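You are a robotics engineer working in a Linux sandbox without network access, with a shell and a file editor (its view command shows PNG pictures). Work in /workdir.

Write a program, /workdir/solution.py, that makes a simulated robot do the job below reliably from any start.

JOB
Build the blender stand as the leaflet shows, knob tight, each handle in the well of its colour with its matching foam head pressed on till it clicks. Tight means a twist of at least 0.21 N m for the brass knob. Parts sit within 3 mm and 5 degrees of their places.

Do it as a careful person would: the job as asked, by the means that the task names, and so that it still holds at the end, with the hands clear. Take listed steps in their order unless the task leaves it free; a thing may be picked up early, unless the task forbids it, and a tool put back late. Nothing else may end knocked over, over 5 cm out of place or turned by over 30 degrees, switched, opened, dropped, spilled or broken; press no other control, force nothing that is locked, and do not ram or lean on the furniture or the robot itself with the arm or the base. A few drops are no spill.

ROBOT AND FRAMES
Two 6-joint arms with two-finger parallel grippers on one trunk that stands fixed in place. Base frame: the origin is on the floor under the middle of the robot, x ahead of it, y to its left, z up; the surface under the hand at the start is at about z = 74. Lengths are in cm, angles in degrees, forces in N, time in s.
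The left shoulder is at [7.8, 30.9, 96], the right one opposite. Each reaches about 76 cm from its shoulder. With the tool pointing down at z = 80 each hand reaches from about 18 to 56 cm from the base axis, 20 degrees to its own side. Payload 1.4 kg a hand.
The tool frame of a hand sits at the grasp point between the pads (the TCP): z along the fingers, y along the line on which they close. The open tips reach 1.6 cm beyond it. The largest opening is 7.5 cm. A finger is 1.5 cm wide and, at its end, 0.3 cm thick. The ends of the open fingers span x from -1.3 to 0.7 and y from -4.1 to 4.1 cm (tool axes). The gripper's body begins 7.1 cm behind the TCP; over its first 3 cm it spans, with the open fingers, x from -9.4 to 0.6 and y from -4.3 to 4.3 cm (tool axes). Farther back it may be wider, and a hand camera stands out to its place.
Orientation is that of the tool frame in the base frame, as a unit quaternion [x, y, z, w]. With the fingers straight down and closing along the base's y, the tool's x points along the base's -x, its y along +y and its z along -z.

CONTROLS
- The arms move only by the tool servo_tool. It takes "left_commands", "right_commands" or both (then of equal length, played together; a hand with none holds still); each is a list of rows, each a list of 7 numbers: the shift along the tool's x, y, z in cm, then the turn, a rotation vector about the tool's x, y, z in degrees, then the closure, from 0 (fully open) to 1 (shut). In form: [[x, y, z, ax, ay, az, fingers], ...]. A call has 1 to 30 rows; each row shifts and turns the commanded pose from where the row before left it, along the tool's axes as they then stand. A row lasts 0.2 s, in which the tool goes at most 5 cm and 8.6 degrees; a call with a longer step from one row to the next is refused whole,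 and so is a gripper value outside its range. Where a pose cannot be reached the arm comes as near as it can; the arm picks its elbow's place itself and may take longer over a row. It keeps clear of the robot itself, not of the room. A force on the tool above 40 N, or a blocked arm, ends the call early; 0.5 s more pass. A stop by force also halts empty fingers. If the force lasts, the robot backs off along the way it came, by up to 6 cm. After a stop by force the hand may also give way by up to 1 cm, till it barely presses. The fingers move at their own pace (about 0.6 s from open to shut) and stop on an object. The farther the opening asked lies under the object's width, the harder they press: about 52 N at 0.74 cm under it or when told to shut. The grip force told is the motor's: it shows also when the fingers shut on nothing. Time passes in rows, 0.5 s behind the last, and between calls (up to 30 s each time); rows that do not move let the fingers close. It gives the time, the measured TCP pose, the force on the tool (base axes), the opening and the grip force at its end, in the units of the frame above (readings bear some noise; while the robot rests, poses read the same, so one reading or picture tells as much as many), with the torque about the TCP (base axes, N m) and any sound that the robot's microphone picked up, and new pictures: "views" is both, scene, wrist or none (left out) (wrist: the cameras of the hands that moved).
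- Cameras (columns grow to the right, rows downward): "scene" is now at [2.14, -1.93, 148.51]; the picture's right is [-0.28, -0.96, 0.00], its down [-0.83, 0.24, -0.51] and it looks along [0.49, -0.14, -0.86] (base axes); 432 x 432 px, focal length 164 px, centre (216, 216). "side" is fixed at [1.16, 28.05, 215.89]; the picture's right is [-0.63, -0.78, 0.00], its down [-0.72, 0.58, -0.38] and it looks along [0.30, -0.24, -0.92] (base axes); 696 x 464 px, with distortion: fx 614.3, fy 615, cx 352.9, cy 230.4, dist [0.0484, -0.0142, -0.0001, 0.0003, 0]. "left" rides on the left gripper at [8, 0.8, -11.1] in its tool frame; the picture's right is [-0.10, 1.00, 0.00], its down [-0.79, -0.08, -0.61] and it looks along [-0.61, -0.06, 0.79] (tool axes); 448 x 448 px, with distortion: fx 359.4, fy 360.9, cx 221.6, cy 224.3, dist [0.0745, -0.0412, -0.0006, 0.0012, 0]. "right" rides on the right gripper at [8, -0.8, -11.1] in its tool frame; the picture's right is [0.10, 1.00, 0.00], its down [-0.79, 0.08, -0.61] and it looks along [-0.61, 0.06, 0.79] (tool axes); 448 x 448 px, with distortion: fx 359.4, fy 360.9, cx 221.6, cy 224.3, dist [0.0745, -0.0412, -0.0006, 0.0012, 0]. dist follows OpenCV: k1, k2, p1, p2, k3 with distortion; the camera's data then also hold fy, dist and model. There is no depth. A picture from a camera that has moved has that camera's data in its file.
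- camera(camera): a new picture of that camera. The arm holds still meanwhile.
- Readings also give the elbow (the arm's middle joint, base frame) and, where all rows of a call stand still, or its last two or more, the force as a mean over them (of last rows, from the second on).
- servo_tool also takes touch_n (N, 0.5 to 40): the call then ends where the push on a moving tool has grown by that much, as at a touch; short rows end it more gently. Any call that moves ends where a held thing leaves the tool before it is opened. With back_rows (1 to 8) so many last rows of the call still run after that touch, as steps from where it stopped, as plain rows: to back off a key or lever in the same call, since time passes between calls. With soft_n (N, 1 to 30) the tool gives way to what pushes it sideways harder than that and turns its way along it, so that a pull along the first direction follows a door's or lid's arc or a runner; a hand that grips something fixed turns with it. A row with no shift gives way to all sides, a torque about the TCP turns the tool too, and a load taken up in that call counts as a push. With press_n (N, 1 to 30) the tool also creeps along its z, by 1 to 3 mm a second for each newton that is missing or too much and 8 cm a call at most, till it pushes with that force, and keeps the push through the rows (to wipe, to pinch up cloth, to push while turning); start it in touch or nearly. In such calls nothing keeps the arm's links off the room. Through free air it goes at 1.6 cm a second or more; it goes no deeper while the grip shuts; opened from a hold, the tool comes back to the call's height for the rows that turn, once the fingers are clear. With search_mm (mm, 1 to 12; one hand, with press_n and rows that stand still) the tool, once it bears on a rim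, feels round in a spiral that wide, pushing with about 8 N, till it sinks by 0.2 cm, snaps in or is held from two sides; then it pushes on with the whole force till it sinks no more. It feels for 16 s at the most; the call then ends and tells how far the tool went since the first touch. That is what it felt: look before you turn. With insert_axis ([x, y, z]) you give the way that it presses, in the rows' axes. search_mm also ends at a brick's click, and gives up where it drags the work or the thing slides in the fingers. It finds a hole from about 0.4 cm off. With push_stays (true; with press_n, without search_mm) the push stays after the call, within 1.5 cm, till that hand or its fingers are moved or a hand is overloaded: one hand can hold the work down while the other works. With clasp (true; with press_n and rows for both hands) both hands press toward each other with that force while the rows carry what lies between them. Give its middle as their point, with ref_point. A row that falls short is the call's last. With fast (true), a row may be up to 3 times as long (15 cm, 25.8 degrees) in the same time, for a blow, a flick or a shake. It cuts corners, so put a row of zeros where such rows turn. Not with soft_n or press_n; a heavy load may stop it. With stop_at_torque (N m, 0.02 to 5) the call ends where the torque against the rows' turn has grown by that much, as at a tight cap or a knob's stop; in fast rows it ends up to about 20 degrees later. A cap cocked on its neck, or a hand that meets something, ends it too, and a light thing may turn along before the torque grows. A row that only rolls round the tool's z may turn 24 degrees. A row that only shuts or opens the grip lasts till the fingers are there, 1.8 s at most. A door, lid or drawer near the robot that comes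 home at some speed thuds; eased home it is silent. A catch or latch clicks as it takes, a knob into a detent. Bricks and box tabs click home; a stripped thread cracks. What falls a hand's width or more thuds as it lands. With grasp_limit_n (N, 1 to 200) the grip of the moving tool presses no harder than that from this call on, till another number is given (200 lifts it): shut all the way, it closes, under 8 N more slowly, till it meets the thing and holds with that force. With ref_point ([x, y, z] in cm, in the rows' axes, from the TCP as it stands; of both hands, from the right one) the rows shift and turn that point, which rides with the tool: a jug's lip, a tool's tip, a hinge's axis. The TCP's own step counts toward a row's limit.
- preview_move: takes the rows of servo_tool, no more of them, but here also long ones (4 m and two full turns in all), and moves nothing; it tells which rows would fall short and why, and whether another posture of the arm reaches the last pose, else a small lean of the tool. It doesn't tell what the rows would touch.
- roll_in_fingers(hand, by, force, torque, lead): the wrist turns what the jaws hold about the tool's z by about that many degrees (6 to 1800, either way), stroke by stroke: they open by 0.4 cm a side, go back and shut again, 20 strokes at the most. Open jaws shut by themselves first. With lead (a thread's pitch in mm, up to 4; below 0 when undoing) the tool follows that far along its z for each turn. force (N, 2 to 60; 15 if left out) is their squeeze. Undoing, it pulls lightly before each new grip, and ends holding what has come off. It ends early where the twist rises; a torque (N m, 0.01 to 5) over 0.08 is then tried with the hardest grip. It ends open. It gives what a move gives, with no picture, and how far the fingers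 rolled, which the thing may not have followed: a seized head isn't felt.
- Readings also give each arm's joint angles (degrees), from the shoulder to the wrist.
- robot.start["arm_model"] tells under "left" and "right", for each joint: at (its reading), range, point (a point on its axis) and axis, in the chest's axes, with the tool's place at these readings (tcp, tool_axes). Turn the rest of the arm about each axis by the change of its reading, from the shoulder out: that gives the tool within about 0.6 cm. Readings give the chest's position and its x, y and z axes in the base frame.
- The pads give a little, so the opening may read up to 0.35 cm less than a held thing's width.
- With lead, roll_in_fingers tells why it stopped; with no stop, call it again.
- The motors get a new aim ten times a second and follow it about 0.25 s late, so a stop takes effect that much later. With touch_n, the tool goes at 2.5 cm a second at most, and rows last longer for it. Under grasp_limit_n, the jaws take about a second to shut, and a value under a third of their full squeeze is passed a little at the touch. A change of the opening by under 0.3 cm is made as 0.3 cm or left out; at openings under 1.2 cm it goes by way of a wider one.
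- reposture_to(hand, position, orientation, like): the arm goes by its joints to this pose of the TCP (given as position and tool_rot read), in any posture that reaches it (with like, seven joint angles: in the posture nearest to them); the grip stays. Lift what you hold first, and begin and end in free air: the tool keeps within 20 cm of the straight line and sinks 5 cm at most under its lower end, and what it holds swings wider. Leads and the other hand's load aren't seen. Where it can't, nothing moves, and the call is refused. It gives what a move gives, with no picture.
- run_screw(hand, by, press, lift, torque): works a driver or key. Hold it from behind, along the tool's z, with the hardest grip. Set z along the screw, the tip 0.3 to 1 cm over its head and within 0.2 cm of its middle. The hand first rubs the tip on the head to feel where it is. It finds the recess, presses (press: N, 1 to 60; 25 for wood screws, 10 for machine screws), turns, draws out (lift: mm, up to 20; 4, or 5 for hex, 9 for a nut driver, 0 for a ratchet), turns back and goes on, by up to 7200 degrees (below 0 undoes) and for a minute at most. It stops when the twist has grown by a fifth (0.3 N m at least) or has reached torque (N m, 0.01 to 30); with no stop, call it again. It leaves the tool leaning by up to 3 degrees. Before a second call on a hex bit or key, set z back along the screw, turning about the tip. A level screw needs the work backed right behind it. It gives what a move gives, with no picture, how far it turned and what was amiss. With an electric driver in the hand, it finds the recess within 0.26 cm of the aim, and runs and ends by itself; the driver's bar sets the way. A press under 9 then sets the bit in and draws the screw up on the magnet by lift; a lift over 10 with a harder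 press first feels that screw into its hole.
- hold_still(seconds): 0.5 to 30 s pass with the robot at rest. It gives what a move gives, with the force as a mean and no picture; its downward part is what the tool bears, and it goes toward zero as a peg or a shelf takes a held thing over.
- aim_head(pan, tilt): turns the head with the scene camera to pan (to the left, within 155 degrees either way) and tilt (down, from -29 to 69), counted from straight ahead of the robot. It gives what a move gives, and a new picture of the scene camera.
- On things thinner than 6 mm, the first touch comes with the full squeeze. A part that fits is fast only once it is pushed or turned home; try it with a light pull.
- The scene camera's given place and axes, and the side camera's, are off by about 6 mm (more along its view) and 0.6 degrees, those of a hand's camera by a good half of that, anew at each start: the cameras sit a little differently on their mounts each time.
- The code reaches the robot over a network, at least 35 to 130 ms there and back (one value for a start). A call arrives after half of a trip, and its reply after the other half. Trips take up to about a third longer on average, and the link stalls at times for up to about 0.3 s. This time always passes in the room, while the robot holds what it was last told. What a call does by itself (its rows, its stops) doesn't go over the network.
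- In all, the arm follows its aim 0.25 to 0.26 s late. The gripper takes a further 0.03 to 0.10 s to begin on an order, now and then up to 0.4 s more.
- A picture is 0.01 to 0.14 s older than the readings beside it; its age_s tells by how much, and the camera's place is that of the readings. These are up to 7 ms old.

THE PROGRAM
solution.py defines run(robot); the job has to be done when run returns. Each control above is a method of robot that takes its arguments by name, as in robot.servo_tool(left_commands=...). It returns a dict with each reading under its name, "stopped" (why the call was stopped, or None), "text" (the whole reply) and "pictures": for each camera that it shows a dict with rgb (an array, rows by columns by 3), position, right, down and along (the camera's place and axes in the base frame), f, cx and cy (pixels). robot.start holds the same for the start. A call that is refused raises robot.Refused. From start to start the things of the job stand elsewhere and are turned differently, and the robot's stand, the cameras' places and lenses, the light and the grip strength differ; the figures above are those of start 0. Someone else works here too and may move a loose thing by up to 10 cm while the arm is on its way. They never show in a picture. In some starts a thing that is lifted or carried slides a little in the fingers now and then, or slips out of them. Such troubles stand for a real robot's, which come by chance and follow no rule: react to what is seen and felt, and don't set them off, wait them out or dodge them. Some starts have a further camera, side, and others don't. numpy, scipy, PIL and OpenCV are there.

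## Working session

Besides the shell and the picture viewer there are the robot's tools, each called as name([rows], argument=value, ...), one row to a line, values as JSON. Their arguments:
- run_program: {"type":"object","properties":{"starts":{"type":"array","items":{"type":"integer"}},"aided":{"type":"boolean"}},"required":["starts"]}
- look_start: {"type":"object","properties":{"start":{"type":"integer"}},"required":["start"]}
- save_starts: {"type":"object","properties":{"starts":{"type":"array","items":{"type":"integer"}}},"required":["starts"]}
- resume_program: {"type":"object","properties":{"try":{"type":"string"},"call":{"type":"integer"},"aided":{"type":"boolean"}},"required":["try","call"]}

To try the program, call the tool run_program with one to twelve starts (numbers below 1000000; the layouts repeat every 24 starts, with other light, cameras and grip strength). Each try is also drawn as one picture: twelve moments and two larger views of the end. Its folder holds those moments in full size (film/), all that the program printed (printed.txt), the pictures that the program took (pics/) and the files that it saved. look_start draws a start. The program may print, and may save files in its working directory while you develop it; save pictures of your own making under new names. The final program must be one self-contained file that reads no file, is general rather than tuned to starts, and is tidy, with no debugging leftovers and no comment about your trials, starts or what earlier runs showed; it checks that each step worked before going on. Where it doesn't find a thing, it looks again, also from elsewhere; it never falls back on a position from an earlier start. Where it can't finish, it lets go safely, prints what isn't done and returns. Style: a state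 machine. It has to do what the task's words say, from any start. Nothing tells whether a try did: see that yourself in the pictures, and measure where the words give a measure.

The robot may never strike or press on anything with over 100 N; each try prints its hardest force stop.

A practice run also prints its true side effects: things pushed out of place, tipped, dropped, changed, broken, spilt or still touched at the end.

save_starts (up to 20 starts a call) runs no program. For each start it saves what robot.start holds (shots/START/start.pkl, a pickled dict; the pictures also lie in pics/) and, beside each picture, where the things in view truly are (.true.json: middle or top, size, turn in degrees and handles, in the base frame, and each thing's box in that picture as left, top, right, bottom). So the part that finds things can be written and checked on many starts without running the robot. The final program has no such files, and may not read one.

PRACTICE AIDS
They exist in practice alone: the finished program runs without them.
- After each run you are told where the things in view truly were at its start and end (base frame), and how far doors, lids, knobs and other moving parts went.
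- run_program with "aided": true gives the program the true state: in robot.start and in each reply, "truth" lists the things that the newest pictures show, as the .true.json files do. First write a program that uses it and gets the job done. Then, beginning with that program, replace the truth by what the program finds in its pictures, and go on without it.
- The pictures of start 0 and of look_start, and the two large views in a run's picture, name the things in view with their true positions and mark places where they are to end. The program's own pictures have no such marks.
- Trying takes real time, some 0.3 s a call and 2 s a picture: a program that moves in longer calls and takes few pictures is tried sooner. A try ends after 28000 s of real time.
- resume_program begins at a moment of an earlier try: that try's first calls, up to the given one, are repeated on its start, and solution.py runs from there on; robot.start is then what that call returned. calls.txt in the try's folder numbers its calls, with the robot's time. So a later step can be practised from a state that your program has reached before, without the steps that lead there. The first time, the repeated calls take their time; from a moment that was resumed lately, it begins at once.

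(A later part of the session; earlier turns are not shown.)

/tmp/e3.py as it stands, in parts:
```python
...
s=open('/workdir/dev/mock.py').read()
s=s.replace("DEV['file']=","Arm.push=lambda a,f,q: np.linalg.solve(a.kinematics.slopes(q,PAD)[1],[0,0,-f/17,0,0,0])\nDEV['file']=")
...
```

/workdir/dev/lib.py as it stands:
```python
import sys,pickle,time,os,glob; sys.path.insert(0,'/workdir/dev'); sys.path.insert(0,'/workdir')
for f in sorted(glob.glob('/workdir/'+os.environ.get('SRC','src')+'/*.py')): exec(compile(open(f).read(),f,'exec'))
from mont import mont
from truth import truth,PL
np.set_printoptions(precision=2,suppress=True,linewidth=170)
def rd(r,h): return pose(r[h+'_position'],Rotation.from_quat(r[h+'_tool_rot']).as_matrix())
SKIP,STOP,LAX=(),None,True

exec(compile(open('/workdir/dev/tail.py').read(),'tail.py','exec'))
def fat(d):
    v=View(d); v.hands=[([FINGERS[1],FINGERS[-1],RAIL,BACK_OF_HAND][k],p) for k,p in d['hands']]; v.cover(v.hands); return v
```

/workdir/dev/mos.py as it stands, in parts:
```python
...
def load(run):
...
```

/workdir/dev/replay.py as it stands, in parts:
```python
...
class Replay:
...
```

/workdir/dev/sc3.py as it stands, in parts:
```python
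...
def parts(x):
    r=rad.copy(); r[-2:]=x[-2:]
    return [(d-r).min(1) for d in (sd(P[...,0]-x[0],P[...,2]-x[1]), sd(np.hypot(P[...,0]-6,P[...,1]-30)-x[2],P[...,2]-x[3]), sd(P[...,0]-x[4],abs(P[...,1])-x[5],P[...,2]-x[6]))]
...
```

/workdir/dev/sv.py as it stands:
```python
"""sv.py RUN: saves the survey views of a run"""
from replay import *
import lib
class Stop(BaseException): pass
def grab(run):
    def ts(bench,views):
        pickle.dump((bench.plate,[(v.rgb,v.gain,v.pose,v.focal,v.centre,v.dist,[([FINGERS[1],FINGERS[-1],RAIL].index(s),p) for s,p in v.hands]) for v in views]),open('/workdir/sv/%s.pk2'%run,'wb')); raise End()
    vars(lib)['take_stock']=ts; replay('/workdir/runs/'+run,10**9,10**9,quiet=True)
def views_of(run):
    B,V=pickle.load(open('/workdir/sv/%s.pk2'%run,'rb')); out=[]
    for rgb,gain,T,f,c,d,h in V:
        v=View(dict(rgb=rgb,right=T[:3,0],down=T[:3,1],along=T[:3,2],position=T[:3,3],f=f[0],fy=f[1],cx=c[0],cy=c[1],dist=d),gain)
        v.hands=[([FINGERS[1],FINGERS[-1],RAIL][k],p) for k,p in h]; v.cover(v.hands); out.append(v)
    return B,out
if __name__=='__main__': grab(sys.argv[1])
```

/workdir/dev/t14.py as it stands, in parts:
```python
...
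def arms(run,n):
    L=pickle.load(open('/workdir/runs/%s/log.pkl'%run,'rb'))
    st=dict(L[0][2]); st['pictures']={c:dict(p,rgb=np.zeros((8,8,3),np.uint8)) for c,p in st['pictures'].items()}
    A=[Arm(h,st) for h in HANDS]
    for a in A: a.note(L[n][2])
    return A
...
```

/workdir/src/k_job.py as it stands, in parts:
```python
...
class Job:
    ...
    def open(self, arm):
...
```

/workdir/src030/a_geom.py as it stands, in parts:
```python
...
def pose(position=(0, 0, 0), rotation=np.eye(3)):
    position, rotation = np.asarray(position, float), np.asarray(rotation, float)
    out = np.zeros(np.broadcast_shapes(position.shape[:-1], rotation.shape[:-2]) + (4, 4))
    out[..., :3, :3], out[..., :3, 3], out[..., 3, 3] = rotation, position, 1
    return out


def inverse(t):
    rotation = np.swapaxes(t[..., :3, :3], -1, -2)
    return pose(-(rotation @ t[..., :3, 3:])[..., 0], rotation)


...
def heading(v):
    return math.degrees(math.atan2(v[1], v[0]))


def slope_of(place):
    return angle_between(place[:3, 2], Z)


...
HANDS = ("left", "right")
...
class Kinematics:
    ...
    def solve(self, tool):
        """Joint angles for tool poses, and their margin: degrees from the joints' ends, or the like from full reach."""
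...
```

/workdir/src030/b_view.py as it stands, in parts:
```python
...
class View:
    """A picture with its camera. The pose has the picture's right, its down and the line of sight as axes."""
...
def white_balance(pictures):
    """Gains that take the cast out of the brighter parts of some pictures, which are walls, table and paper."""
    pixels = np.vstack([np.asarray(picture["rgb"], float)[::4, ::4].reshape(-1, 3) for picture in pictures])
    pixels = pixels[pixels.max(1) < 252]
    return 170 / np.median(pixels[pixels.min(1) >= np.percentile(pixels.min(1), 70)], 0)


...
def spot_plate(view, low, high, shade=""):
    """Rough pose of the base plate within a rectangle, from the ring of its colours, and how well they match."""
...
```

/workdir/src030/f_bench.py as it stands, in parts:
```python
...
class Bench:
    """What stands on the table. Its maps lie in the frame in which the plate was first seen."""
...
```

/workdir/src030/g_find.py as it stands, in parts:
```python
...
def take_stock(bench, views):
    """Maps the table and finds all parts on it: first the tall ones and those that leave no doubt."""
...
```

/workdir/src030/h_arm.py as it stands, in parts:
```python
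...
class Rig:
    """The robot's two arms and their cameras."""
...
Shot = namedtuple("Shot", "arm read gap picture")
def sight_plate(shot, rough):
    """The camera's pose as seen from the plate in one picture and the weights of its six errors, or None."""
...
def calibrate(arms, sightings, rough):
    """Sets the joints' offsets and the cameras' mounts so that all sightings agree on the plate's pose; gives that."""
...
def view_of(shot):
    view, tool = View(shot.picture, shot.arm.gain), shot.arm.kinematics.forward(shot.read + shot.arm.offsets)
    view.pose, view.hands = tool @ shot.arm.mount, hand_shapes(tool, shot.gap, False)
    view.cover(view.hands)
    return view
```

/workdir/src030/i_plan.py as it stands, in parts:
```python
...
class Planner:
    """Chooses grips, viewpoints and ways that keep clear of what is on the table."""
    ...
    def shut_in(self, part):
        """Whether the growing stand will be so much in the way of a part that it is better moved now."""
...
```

View /workdir/v/show.png

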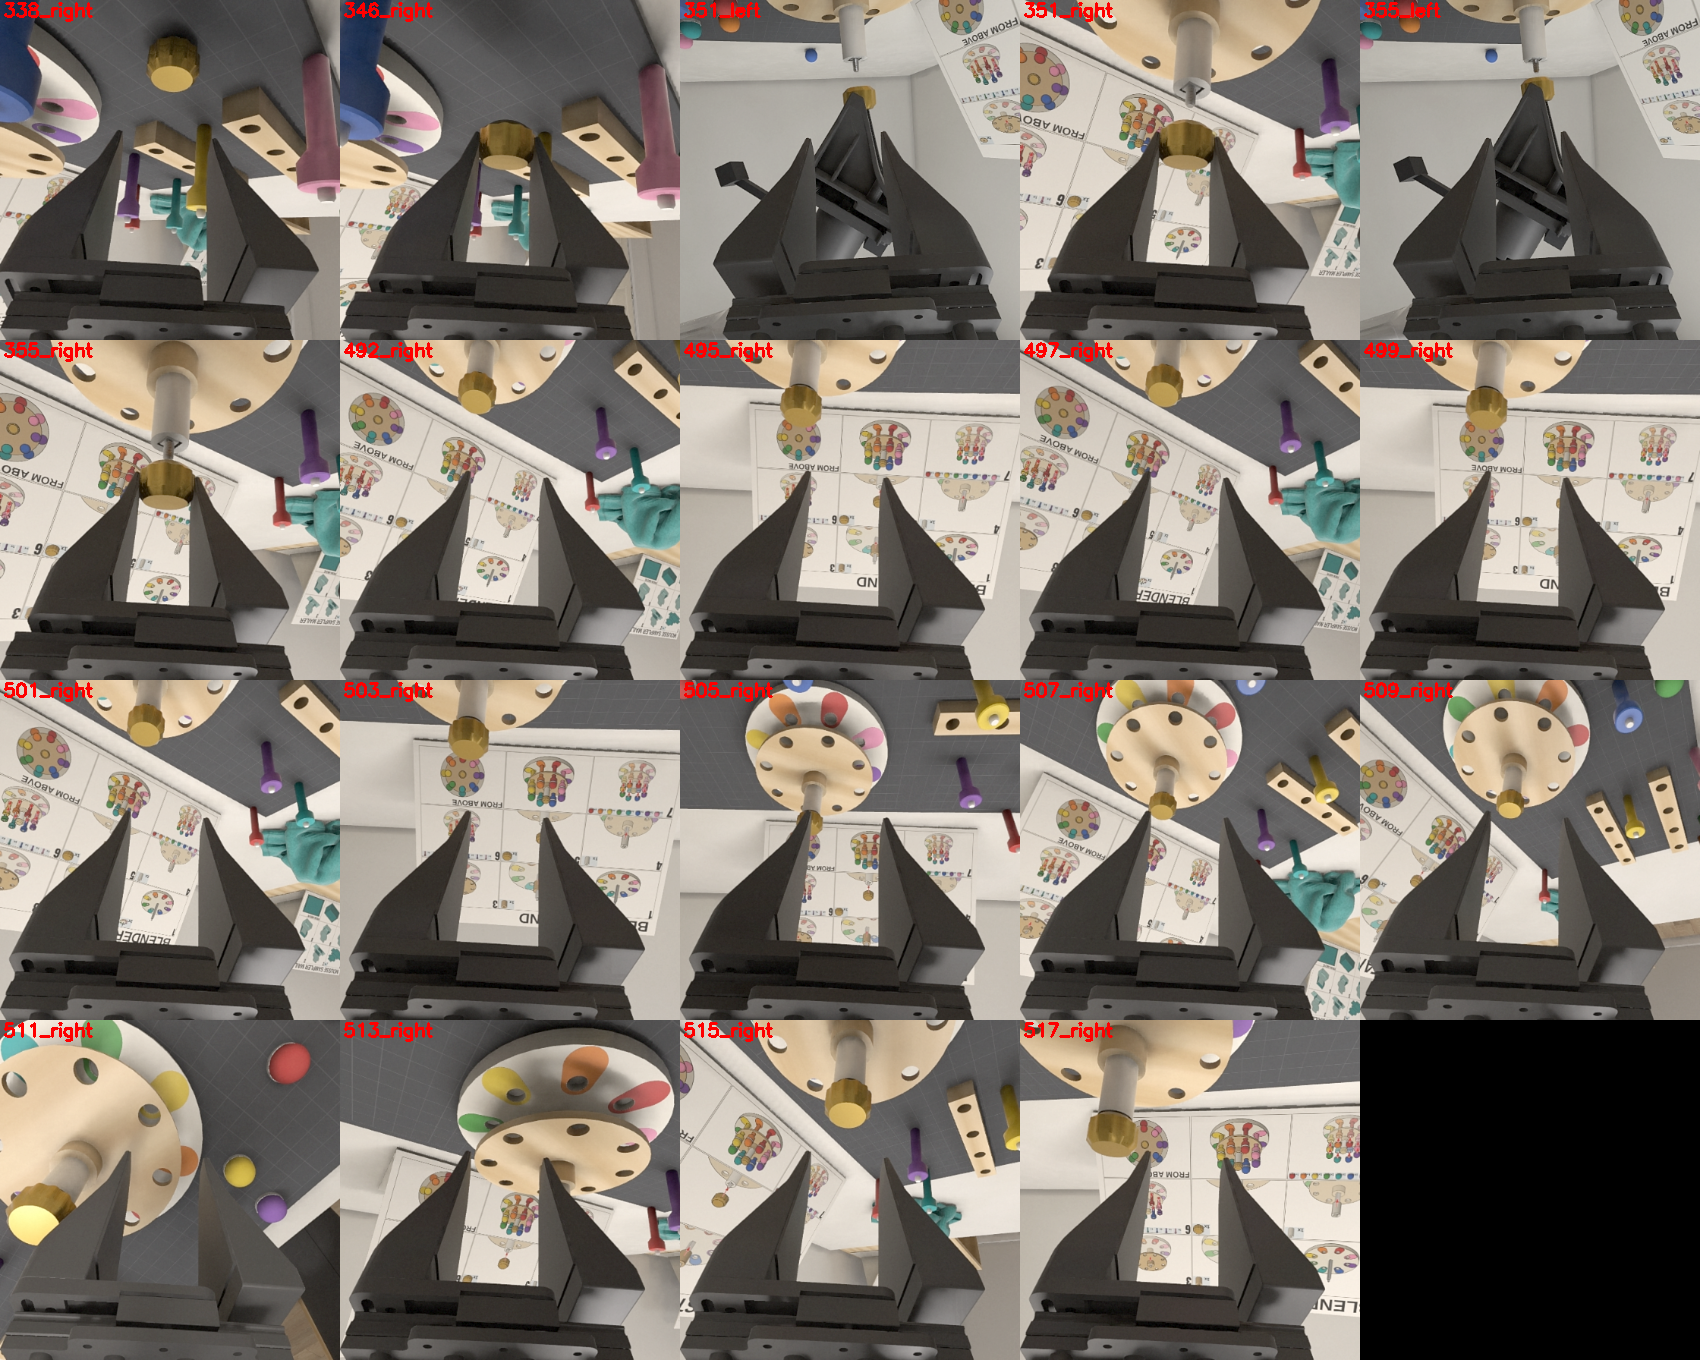

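```bash
cd /workdir; grep -n "reposture" runs/030_start303/calls.txt | tr '\n' ';'; echo; awk '$1>=285 && $1<=445 {printf "%s:%.1f%s ",$1,$2-p,($4=="servo_tool"?"":"R")} {p=$2}' runs/030_start303/calls.txt; echo; for r in 017_start15 019_start58 022_start79; do grep -B3 -A6 "held thing left" runs/$r/log.txt | grep -v " to " | cut -c1-220 | head -14; echo; done; ls runs/030_start303/film
```

```text
1:1 0.8 s reposture_to;3:3 4.3 s reposture_to;125:125 231.3 s reposture_to;
285:1.2 286:1.3 287:2.4 288:1.9 289:3.9 290:0.9 291:3.7 292:0.9 293:5.0 294:1.0 295:5.6 296:0.8 297:1.5 298:1.4 299:1.5 300:1.4 301:1.4 302:1.6 303:1.9 304:0.8 305:4.0 306:4.7 307:1.2 308:0.9 309:4.6 310:1.2 311:1.2 312:0.9 313:4.3 314:1.3 315:1.2 316:1.2 317:1.2 318:4.1 319:1.1 320:0.8 321:3.2 322:0.9 323:1.3 324:4.0 325:1.2 326:1.9 327:1.0 328:5.4 329:0.8 330:1.2 331:4.1 332:1.2 333:1.6 334:1.0 335:5.5 336:0.8 337:1.2 338:4.1 339:1.2 340:1.8 341:1.1 342:5.7 343:0.8 344:1.2 345:4.0 346:1.3 347:1.6 348:0.8 349:6.2 350:0.9 351:1.2 352:4.3 353:1.2 354:1.6 355:0.8 356:5.5 357:0.9 358:1.7 359:4.2 360:1.2 361:1.8 362:0.9 363:7.8 364:0.8 365:1.3 366:4.2 367:1.2 368:1.9 369:0.8 370:7.4 371:0.9 372:1.2 373:4.0 374:1.2 375:1.9 376:0.8 377:5.4 378:0.9 379:1.2 380:4.5 381:1.2 382:1.6 383:1.1 384:6.6 385:0.8 386:1.3 387:4.3 388:1.2 389:1.8 390:0.8 391:6.2 392:0.9 393:1.0 394:4.2 395:1.2 396:1.9 397:0.8 398:5.8 399:0.8 400:1.3 401:4.2 402:1.2 403:1.8 404:1.0 405:5.8 406:0.8 407:1.3 408:4.2 409:1.2 410:1.8 411:1.0 412:5.9 413:0.8 414:1.4 415:4.2 416:1.3 417:1.6 418:0.8 419:7.4 420:1.1 421:1.2 422:4.2 423:1.3 424:1.8 425:0.8 426:7.1 427:0.8 428:1.2 429:4.3 430:1.2 431:1.8 432:0.8 433:8.3 434:0.8 435:1.0 436:4.2 437:1.3 438:3.0 439:1.6 440:1.4 441:2.9 442:0.8 443:2.3 444:0.8 445:3.3 
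1054   sight: change [-0.11 0.24 -0.07 1.19 1.63 0.13] share 0.95 41 at [0.00 0.10 1.47 1.29 1.56 -0.08] [0.10 0.10]
1055   PECK 10
1056    TEXT stopped in row 4 (right hand): the held thing left the tool; the commanded pose is now the measured one [stopped in row 4 (right hand): the held thing left the tool; the commanded pose is now the measured on
1056 PRINT Trouble: the right arm was stopped (stopped in row 4 (right hand): the held thing left the tool; the commanded pose is now the measured one).
1056 -- recover green handle
1056 -- open_up green handle
1057 -- choose green handle
1057 -- locate green handle
1062 inspect green handle [57.72 -9.45 76.80] slope 16.66 yaw -1.62 share 0.77 74 like 0.48 [9.74 16.66 3.09 49.91 74.46] [0.74 1.25 0.61 0.82 0.86]
1062 -- plan green handle

1100   handle [0.10 -0.04 -0.07 -2.07 0.77] 0.84 66
1100   sight: change [0.37 0.25 0.69 3.77 -10.24 -0.25] share 0.82 61 at [0.05 -0.13 0.18 3.13 -9.78 1.74] [0.10 0.10]
1101    press 24 [-0.00 -0.19 0.05 2.99 -9.68 1.73] F [-2.10 -0.68 17.45] gap 2.22 rise 0.39
1102    TEXT stopped in row 3 (right hand): the held thing left the tool; the commanded pose is now the measured one [heard: snap stopped in row 3 (right hand): the held thing left the tool; the commanded pose is now the
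1102 PRINT Trouble: the right arm was stopped (stopped in row 3 (right hand): the held thing left the tool; the commanded pose is now the measured one).
1102 -- recover yellow head
1102 -- open_up yellow head
1104 -- choose yellow head
1104 -- locate yellow head
1107   stand moved [0.24 0.39 0.00 -0.00 0.00 2.83] 0.88 68
1107 check yellow handle [0.00 -0.12 -0.07] slope 2.33 yaw 19.58 share 0.66 21 sz 0.08 [0.10]

 120 -- descend disc
 124 -- grasp disc
 126 grasp: miss [-0.06 0.03 0.01 0.04 0.12 -0.08] gap 3.08 of 3.20 force [1.83 0.36 4.90] moved [0.03 0.06 0.04 -0.00 -0.10 -0.09] sag [-0.15 0.12 -0.04 -0.19 -0.06 0.00]
 127    TEXT stopped in row 6 (right hand): the held thing left the tool; the commanded pose is now the measured one [stopped in row 6 (right hand): the held thing left the tool; the commanded pose is now the measured on
 127 PRINT Trouble: the right arm was stopped (stopped in row 6 (right hand): the held thing left the tool; the commanded pose is now the measured one).
 127 -- recover disc
 129 -- choose disc
 129 -- locate disc
 135 seek 0.94 [49.42 -20.15 74.95] 0.00
 139 inspect disc [49.76 -19.91 74.72] slope 0.08 yaw 3.15 share 0.94 176 like 0.90 [0.08 0.09 0.08] [1.82 1.82 1.84]
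 139 -- plan disc

00_0s.png
01_31s.png
02_70s.png
03_131s.png
04_190s.png
05_265s.png
06_411s.png
07_571s.png
08_753s.png
09_884s.png
10_1034s.png
11_1207s.png
```

```bash
cd /workdir; for r in 022_start87 017_start15; do echo $r; grep -h "stroke\|turner\|put True\|stand moved" runs/$r/log.txt | sed -n 4,40p | cut -c1-170; done
```

```text
022_start87
 290 put True [54.91 -2.98 86.41] slope 0.00 angles [28.97 44.02 69.29 31.90 0.17 0.22] tilt 34.79
 308   turner 50.00 -50.00
 311   stroke 49.69 False twist 0.05 F [2.97 2.21 9.58] miss [0.07 0.31 0.32 -0.42 -0.21 0.28] gap 2.97
 318   stroke 148.87 False twist 0.18 F [-5.88 -4.98 3.72] miss [0.48 0.36 0.44 -0.55 0.66 0.37] gap 2.89
 325   stroke 248.40 False twist 0.10 F [-1.75 -2.01 4.16] miss [0.57 0.34 0.46 -0.43 1.09 0.28] gap 2.90
 332   stroke 347.93 False twist 0.16 F [-5.37 -4.41 6.70] miss [0.27 0.24 0.30 -0.21 0.35 0.14] gap 2.95
 339   stroke 447.37 False twist 0.17 F [-5.27 -4.50 6.38] miss [0.42 0.34 0.36 -0.17 0.48 0.12] gap 2.95
 346   stroke 547.11 False twist 0.05 F [3.07 2.33 10.11] miss [0.22 0.29 0.30 -0.44 -0.21 0.29] gap 2.96
 353   stroke 646.57 False twist 0.13 F [-5.13 -4.54 4.52] miss [0.50 0.35 0.43 -0.17 0.96 0.11] gap 2.95
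 360   stroke 746.40 False twist 0.14 F [-5.15 -4.21 8.68] miss [0.16 0.22 0.23 -0.08 -0.36 0.06] gap 2.95
 367   stroke 845.66 False twist 0.18 F [-5.84 -5.28 4.34] miss [0.53 0.35 0.44 -0.18 0.87 0.12] gap 2.88
 374   stroke 945.14 False twist 0.19 F [-6.33 -5.61 1.78] miss [0.69 0.36 0.53 -0.23 1.33 0.15] gap 2.89
 381   stroke 1044.45 False twist 0.13 F [-5.96 -4.76 4.21] miss [0.58 0.33 0.44 -0.35 1.05 0.23] gap 2.88
 388   stroke 1143.95 False twist 0.15 F [-6.68 -5.61 4.07] miss [0.60 0.28 0.44 -0.38 1.19 0.26] gap 2.88
 395   stroke 1243.29 False twist 0.17 F [-5.57 -4.91 4.42] miss [0.51 0.34 0.46 -0.39 0.85 0.26] gap 2.88
 402   stroke 1342.48 False twist 0.20 F [-6.85 -5.52 3.81] miss [0.82 0.26 0.44 -0.29 1.53 0.20] gap 2.88
 409   stroke 1441.89 False twist 0.16 F [-5.36 -4.48 5.63] miss [0.51 0.31 0.48 -0.00 0.67 0.00] gap 2.88
 416   stroke 1540.89 False twist 0.17 F [-5.82 -4.66 3.23] miss [0.68 0.27 0.49 -0.33 1.13 0.22] gap 2.88
 423   stroke 1640.52 False twist 0.16 F [-3.34 -3.12 5.87] miss [0.40 0.29 0.46 -0.11 0.64 0.07] gap 2.89
 430   stroke 1739.76 False twist 0.16 F [-8.42 -6.29 3.06] miss [0.63 0.25 0.39 -0.16 1.04 0.11] gap 2.88
 437   stroke 1839.30 False twist 0.19 F [-6.67 -5.30 4.05] miss [0.63 0.30 0.45 -0.31 1.06 0.21] gap 2.88
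 444   stroke 1938.60 False twist 0.15 F [-4.96 -4.24 5.86] miss [0.56 0.30 0.35 0.02 1.00 -0.01] gap 2.88
 451   stroke 2037.86 False twist 0.18 F [-5.40 -4.54 5.74] miss [0.40 0.26 0.36 0.04 0.78 -0.03] gap 2.88
 458   stroke 2137.65 False twist 0.17 F [-5.74 -4.98 4.72] miss [0.48 0.27 0.40 -0.31 0.90 0.20] gap 2.88
 465   stroke 2237.02 False twist 0.17 F [-6.19 -4.91 4.71] miss [0.47 0.26 0.42 -0.23 0.89 0.16] gap 2.88
 472   stroke 2302.59 True twist -0.24 F [7.00 4.70 5.40] miss [0.67 0.13 0.25 0.04 1.59 -0.03] gap 2.88
 525   stroke 2348.40 True twist -0.18 F [-3.40 -1.90 0.30] miss [0.48 0.23 0.35 -0.20 0.80 0.13] gap 2.93
 553   stand moved [0.14 0.04 -0.00 -0.00 -0.00 -1.92] 0.91 105
 609 put True [61.24 -3.25 76.16] slope 0.00 angles [15.38 61.26 57.93 22.52 -47.91 -43.94] tilt 58.26
 661 put True [59.65 1.22 76.16] slope 0.00 angles [-25.42 51.18 73.39 10.01 12.51 12.28] tilt 46.74
 667   stand moved [-0.26 -0.23 -0.00 0.00 -0.00 0.19] 0.90 240
 716 put True [58.95 -7.74 76.16] slope 0.00 angles [19.75 47.09 77.79 15.87 -14.26 -18.03] tilt 41.37
 766 put True [55.07 3.03 76.16] slope 0.00 angles [-29.07 47.66 72.69 25.94 -1.07 -1.07] tilt 33.72
 817 put True [54.49 -9.35 76.16] slope 0.00 angles [22.80 42.28 81.64 24.97 -1.91 -4.23] tilt 31.16
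 823   stand moved [-0.02 0.30 -0.00 -0.00 -0.00 0.36] 0.79 234
 867 put True [50.57 1.70 76.16] slope 0.00 angles [-32.56 48.50 68.75 37.62 -0.42 -0.17] tilt 25.13
 917 put True [50.21 -7.06 76.16] slope 0.00 angles [-40.25 48.92 72.19 21.67 -1.55 -2.14] tilt 37.25
017_start15
 287 put True [54.91 -3.23 86.40] slope 0.00 angles [28.56 43.56 70.55 30.78 -0.27 0.24] tilt 35.12
 303   turner 55.00 -50.00
 305   stroke 49.31 False twist 0.13 F [-8.33 -5.98 0.14] miss [-0.18 0.15 -0.08 -0.11 -0.18 0.07] gap 2.92
 310   stroke 153.86 False twist 0.14 F [-7.82 -4.44 4.62] miss [-0.41 0.15 -0.22 0.15 -0.89 -0.09] gap 2.92
 315   stroke 258.68 False twist 0.18 F [-8.37 -5.71 3.28] miss [-0.39 0.12 -0.42 -0.26 -0.79 0.19] gap 2.85
 320   stroke 363.17 False twist 0.17 F [-10.81 -8.24 0.14] miss [-0.08 0.20 -0.23 -0.21 -0.44 0.14] gap 2.96
 325   stroke 467.57 False twist 0.20 F [-9.30 -7.61 0.14] miss [-0.12 0.21 -0.27 -0.30 -0.18 0.20] gap 2.89
 330   stroke 572.06 False twist 0.13 F [-7.24 -5.72 3.10] miss [-0.42 0.20 -0.41 -0.15 -0.84 0.11] gap 2.92
 335   stroke 676.90 False twist 0.17 F [-7.17 -5.65 0.97] miss [-0.33 0.15 -0.41 -0.31 -0.62 0.22] gap 2.96
 340   stroke 781.93 False twist 0.17 F [-7.62 -6.38 1.24] miss [-0.09 0.18 -0.16 -0.46 -0.45 0.32] gap 2.96
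 345   stroke 886.84 False twist 0.15 F [-7.85 -6.07 1.08] miss [-0.01 0.14 -0.16 -0.30 -0.30 0.20] gap 2.92
 350   stroke 991.24 False twist 0.17 F [-8.10 -7.10 0.57] miss [-0.10 0.25 -0.18 -0.28 0.01 0.19] gap 2.85
 355   stroke 1095.72 False twist 0.12 F [-7.34 -4.41 6.16] miss [-0.28 0.11 -0.30 0.31 -0.52 -0.20] gap 2.85
 360   stroke 1200.50 False twist 0.16 F [-7.57 -6.17 2.22] miss [0.09 0.21 -0.12 -0.10 0.30 0.06] gap 2.96
 365   stroke 1305.38 False twist 0.16 F [-7.75 -5.87 2.11] miss [-0.14 0.09 -0.26 -0.13 0.08 0.09] gap 2.89
 370   stroke 1409.66 False twist 0.14 F [-8.04 -6.23 2.28] miss [-0.02 -0.12 -0.18 0.33 -0.15 -0.22] gap 2.92
 375   stroke 1514.44 False twist 0.15 F [-7.87 -6.69 2.17] miss [-0.06 -0.03 -0.12 -0.09 0.16 0.06] gap 2.92
 380   stroke 1618.90 False twist 0.13 F [-7.89 -6.27 1.96] miss [-0.07 -0.03 -0.15 0.20 -0.34 -0.13] gap 2.96
 385   stroke 1723.41 False twist 0.11 F [-8.39 -6.95 1.56] miss [-0.27 -0.04 -0.02 0.36 -0.26 -0.24] gap 2.92
 390   stroke 1828.11 False twist 0.13 F [-8.08 -7.45 -1.80] miss [0.06 -0.06 0.10 0.26 0.07 -0.18] gap 2.89
 395   stroke 1932.70 False twist 0.14 F [-6.95 -6.98 2.18] miss [-0.37 -0.02 0.16 0.32 -0.91 -0.20] gap 2.89
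 400   stroke 2037.60 False twist 0.15 F [-7.07 -7.15 -1.26] miss [-0.06 -0.00 0.16 0.31 -0.30 -0.21] gap 3.00
 405   stroke 2142.21 False twist 0.15 F [-7.81 -8.39 -2.49] miss [0.09 -0.19 0.14 0.58 0.05 -0.39] gap 2.89
 410   stroke 2238.47 True twist -0.18 F [7.40 5.10 1.90] miss [-0.10 -0.46 0.21 1.09 0.06 -0.73] gap 2.92
 451   stand moved [0.13 -0.65 -0.00 0.00 0.00 -6.64] 0.92 102
 465 put True [61.17 -4.74 76.15] slope 0.00 angles [-20.24 66.13 63.34 -11.35 54.77 23.70] tilt 74.22
 471   stand moved [-0.21 -0.30 -0.00 0.00 -0.00 -0.68] 0.91 204
 515 put True [59.77 -0.47 76.15] slope 0.00 angles [-26.40 53.17 68.93 13.29 14.85 16.78] tilt 46.52
 621 put True [55.71 1.98 76.15] slope 0.00 angles [-29.68 49.46 69.50 26.93 -0.84 0.29] tilt 34.12
 672 put True [53.85 -10.28 76.15] slope 0.00 angles [22.40 37.43 92.09 15.58 0.41 1.62] tilt 34.90
 722 put True [51.10 0.84 76.15] slope 0.00 angles [-33.34 48.08 69.35 35.37 -1.03 1.22] tilt 27.21
 933 put True [48.65 -3.23 76.15] slope 0.00 angles [-39.56 36.82 100.72 -4.19 -7.10 -8.16] tilt 47.06
 987 put True [58.46 -9.14 76.15] slope 0.00 angles [24.16 45.84 121.70 -68.31 8.05 0.90] tilt 80.87
1033   stand moved [-0.24 0.25 0.00 0.00 0.00 -0.49] 0.72 112
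1071 put True [58.22 -8.90 76.15] slope 0.00 angles [21.38 39.37 97.83 -7.37 -2.56 -3.10] tilt 50.22
1076   stand moved [0.31 0.05 -0.00 0.00 -0.00 0.50] 0.87 149
```

```bash
cd /workdir/dev; cat > rs.py <<'E'
"""rs.py RUN: rebuilds the survey of a run without a log from its pictures"""
from sv import *
import json,lib
class R: pass
def pic(run,n,hand):
    f='/workdir/runs/%s/pics/%03d_%s'%(run,n,hand); d=json.load(open(f+'.json')); d['rgb']=cv2.imread(f+'.png')[...,::-1].copy(); return d
def shot_of(rig,run,n,hand,gap=7.5):
    arm=rig.arms[HANDS.index(hand)]; p=pic(run,n,hand); return Shot(arm,arm.kinematics.solve(View(p).pose@inverse(arm.told_mount))[0],gap,p)
def listing(run): return sorted((int(os.path.basename(f).split('_')[0]),os.path.basename(f)[:-4].split('_')[1]) for f in glob.glob('/workdir/runs/%s/pics/*.png'%run))
def survey(run,stock=True):
    r=R(); r.start=Replay('/workdir/runs/029_start110').start; rig=Rig(r); L=listing(run)
    n=[n for n,c in L if c=='scene'][1]; p=pic(run,n,'scene'); rough,score=spot_plate(View(p,white_balance([p])),(25,-35),(75,35),'faint ')
    shots=[shot_of(rig,run,n,c) for n,c in [(n,c) for n,c in L if n>0 and c in HANDS][:24]]
    for arm in rig.arms: arm.gain=white_balance([s.picture for s in shots if s.arm is arm])
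    sightings=[(s,*seen) for s in shots for seen in [sight_plate(s,rough)] if seen]
    b=Bench(rough); b.frame=b.plate=calibrate(rig.arms,sightings,rough); print('plate',b.plate[:3,3],heading(b.plate[:3,0]),[a.offsets for a in rig.arms])
    V=[view_of(s) for s in shots]
    if stock: take_stock(b,V)
    return rig,b,V
if __name__=='__main__':
    rig,b,V=survey(sys.argv[1]); print(b.mat,b.leaflet[:3,3],slope_of(b.leaflet)); P=Planner(rig,b); print('shut in',[p.name for p in b.parts.values() if P.shut_in(p)])
E
export OMP_NUM_THREADS=1; (python3 rs.py 030_start304 > /tmp/a.txt 2>&1 &) ; python3 rs.py 030_start311; sleep 20; cat /tmp/a.txt
```

```text
plate [45.54 -8.23 76.6 ] -1.9078782326821002 [array([-1.96,  0.39,  0.26, -2.1 , -1.06, -0.74]), array([-2.39,  0.61,  0.18,  2.98, -0.37,  1.96])]
   0 rack [-6.00 22.40 0.40] 0.30
   0 rack [-15.60 22.80 0.40] 0.25
   0 found disc 0.91 [48.01 -31.85 76.15] 0.00
   0 found blue handle 0.75 [42.38 6.38 79.11] 0.00
   0 found pink handle 0.77 [44.65 17.71 79.04] 0.00
   0 found yellow handle 0.88 [31.48 0.00 79.11] 0.00
   0 found spacer 0.82 [51.46 8.84 76.43] 0.00
   0 found knob 0.88 [36.78 7.35 75.85] 0.00
   0 found teal head 0.86 [32.86 -27.12 75.93] 0.00
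   0 found blue head 0.91 [24.34 -20.69 75.84] 0.00
   0 found purple head 0.80 [40.54 -43.01 75.72] 0.00
   0 found pink head 0.83 [27.41 -38.60 75.80] 0.00
   0 found red head 0.90 [32.53 -41.92 75.87] 0.00
   0 found orange head 0.88 [27.12 -13.00 75.80] 0.00
   0 found yellow head 0.82 [33.20 -21.08 76.09] 0.00
   0 found green head 0.89 [27.75 -26.26 75.92] 0.00
   0 found sleeve 0.73 [58.56 9.57 76.58] 0.00
   0 found teal handle 0.64 [25.75 0.76 79.17] 0.00
   0 found purple handle 0.63 [25.87 9.39 79.17] 0.00
   0 found red handle 0.69 [27.67 -4.67 79.17] 0.00
   0 found orange handle 0.56 [21.57 25.55 74.96] 84.07
   0 found green handle 0.60 [59.87 -0.48 78.27] 0.00
[[-21.6 -34.4]
 [ 12.8  34. ]] [63.49 -7.63 74.  ] 29.30971643064848
shut in []
plate [60.65  8.86 76.6 ] 0.7098351954686951 [array([ 0.14, -0.03,  0.36,  1.11, -2.09,  1.41]), array([ 0.72,  0.47, -0.1 , -0.45, -0.15,  1.82])]
   0 rack [-6.00 22.80 0.40] 0.29
   0 rack [-15.60 22.80 0.40] 0.28
   0 found disc 0.92 [67.48 -19.67 76.15] 0.00
   0 found teal handle 0.88 [69.76 33.31 79.07] 0.00
   0 found blue handle 0.73 [43.85 18.31 78.87] 0.00
   0 found purple handle 0.80 [50.16 32.38 78.87] 0.00
   0 found pink handle 0.86 [59.17 37.07 79.16] 0.00
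   0 found yellow handle 0.88 [62.19 22.47 78.87] 0.00
   0 found green handle 0.80 [45.06 2.33 78.87] 0.00
   0 found spacer 0.83 [39.98 25.33 75.90] 0.00
   0 found knob 0.79 [67.66 24.08 75.63] 0.00
   0 found teal head 0.87 [47.74 -16.14 75.98] 0.00
   0 found blue head 0.80 [43.73 -4.03 76.10] 0.00
   0 found purple head 0.75 [39.21 -22.07 75.25] 0.00
   0 found pink head 0.79 [44.18 -21.80 76.08] 0.00
   0 found red head 0.82 [40.17 2.54 75.80] 0.00
   0 found orange head 0.95 [73.39 -2.90 76.10] 0.00
   0 found yellow head 0.91 [51.44 -4.78 75.91] 0.00
   0 found green head 0.92 [50.00 -10.94 75.94] 0.00
   0 found sleeve 0.79 [72.69 24.55 76.70] 0.00
   0 found red handle 0.63 [74.53 33.51 78.36] 0.00
   0 found orange handle 0.67 [41.30 12.98 78.87] 0.00
[[-21.6 -34.4]
 [ 12.8  34. ]] [77.84 16.07 74.  ] 28.500025527316186
shut in ['orange head']
```

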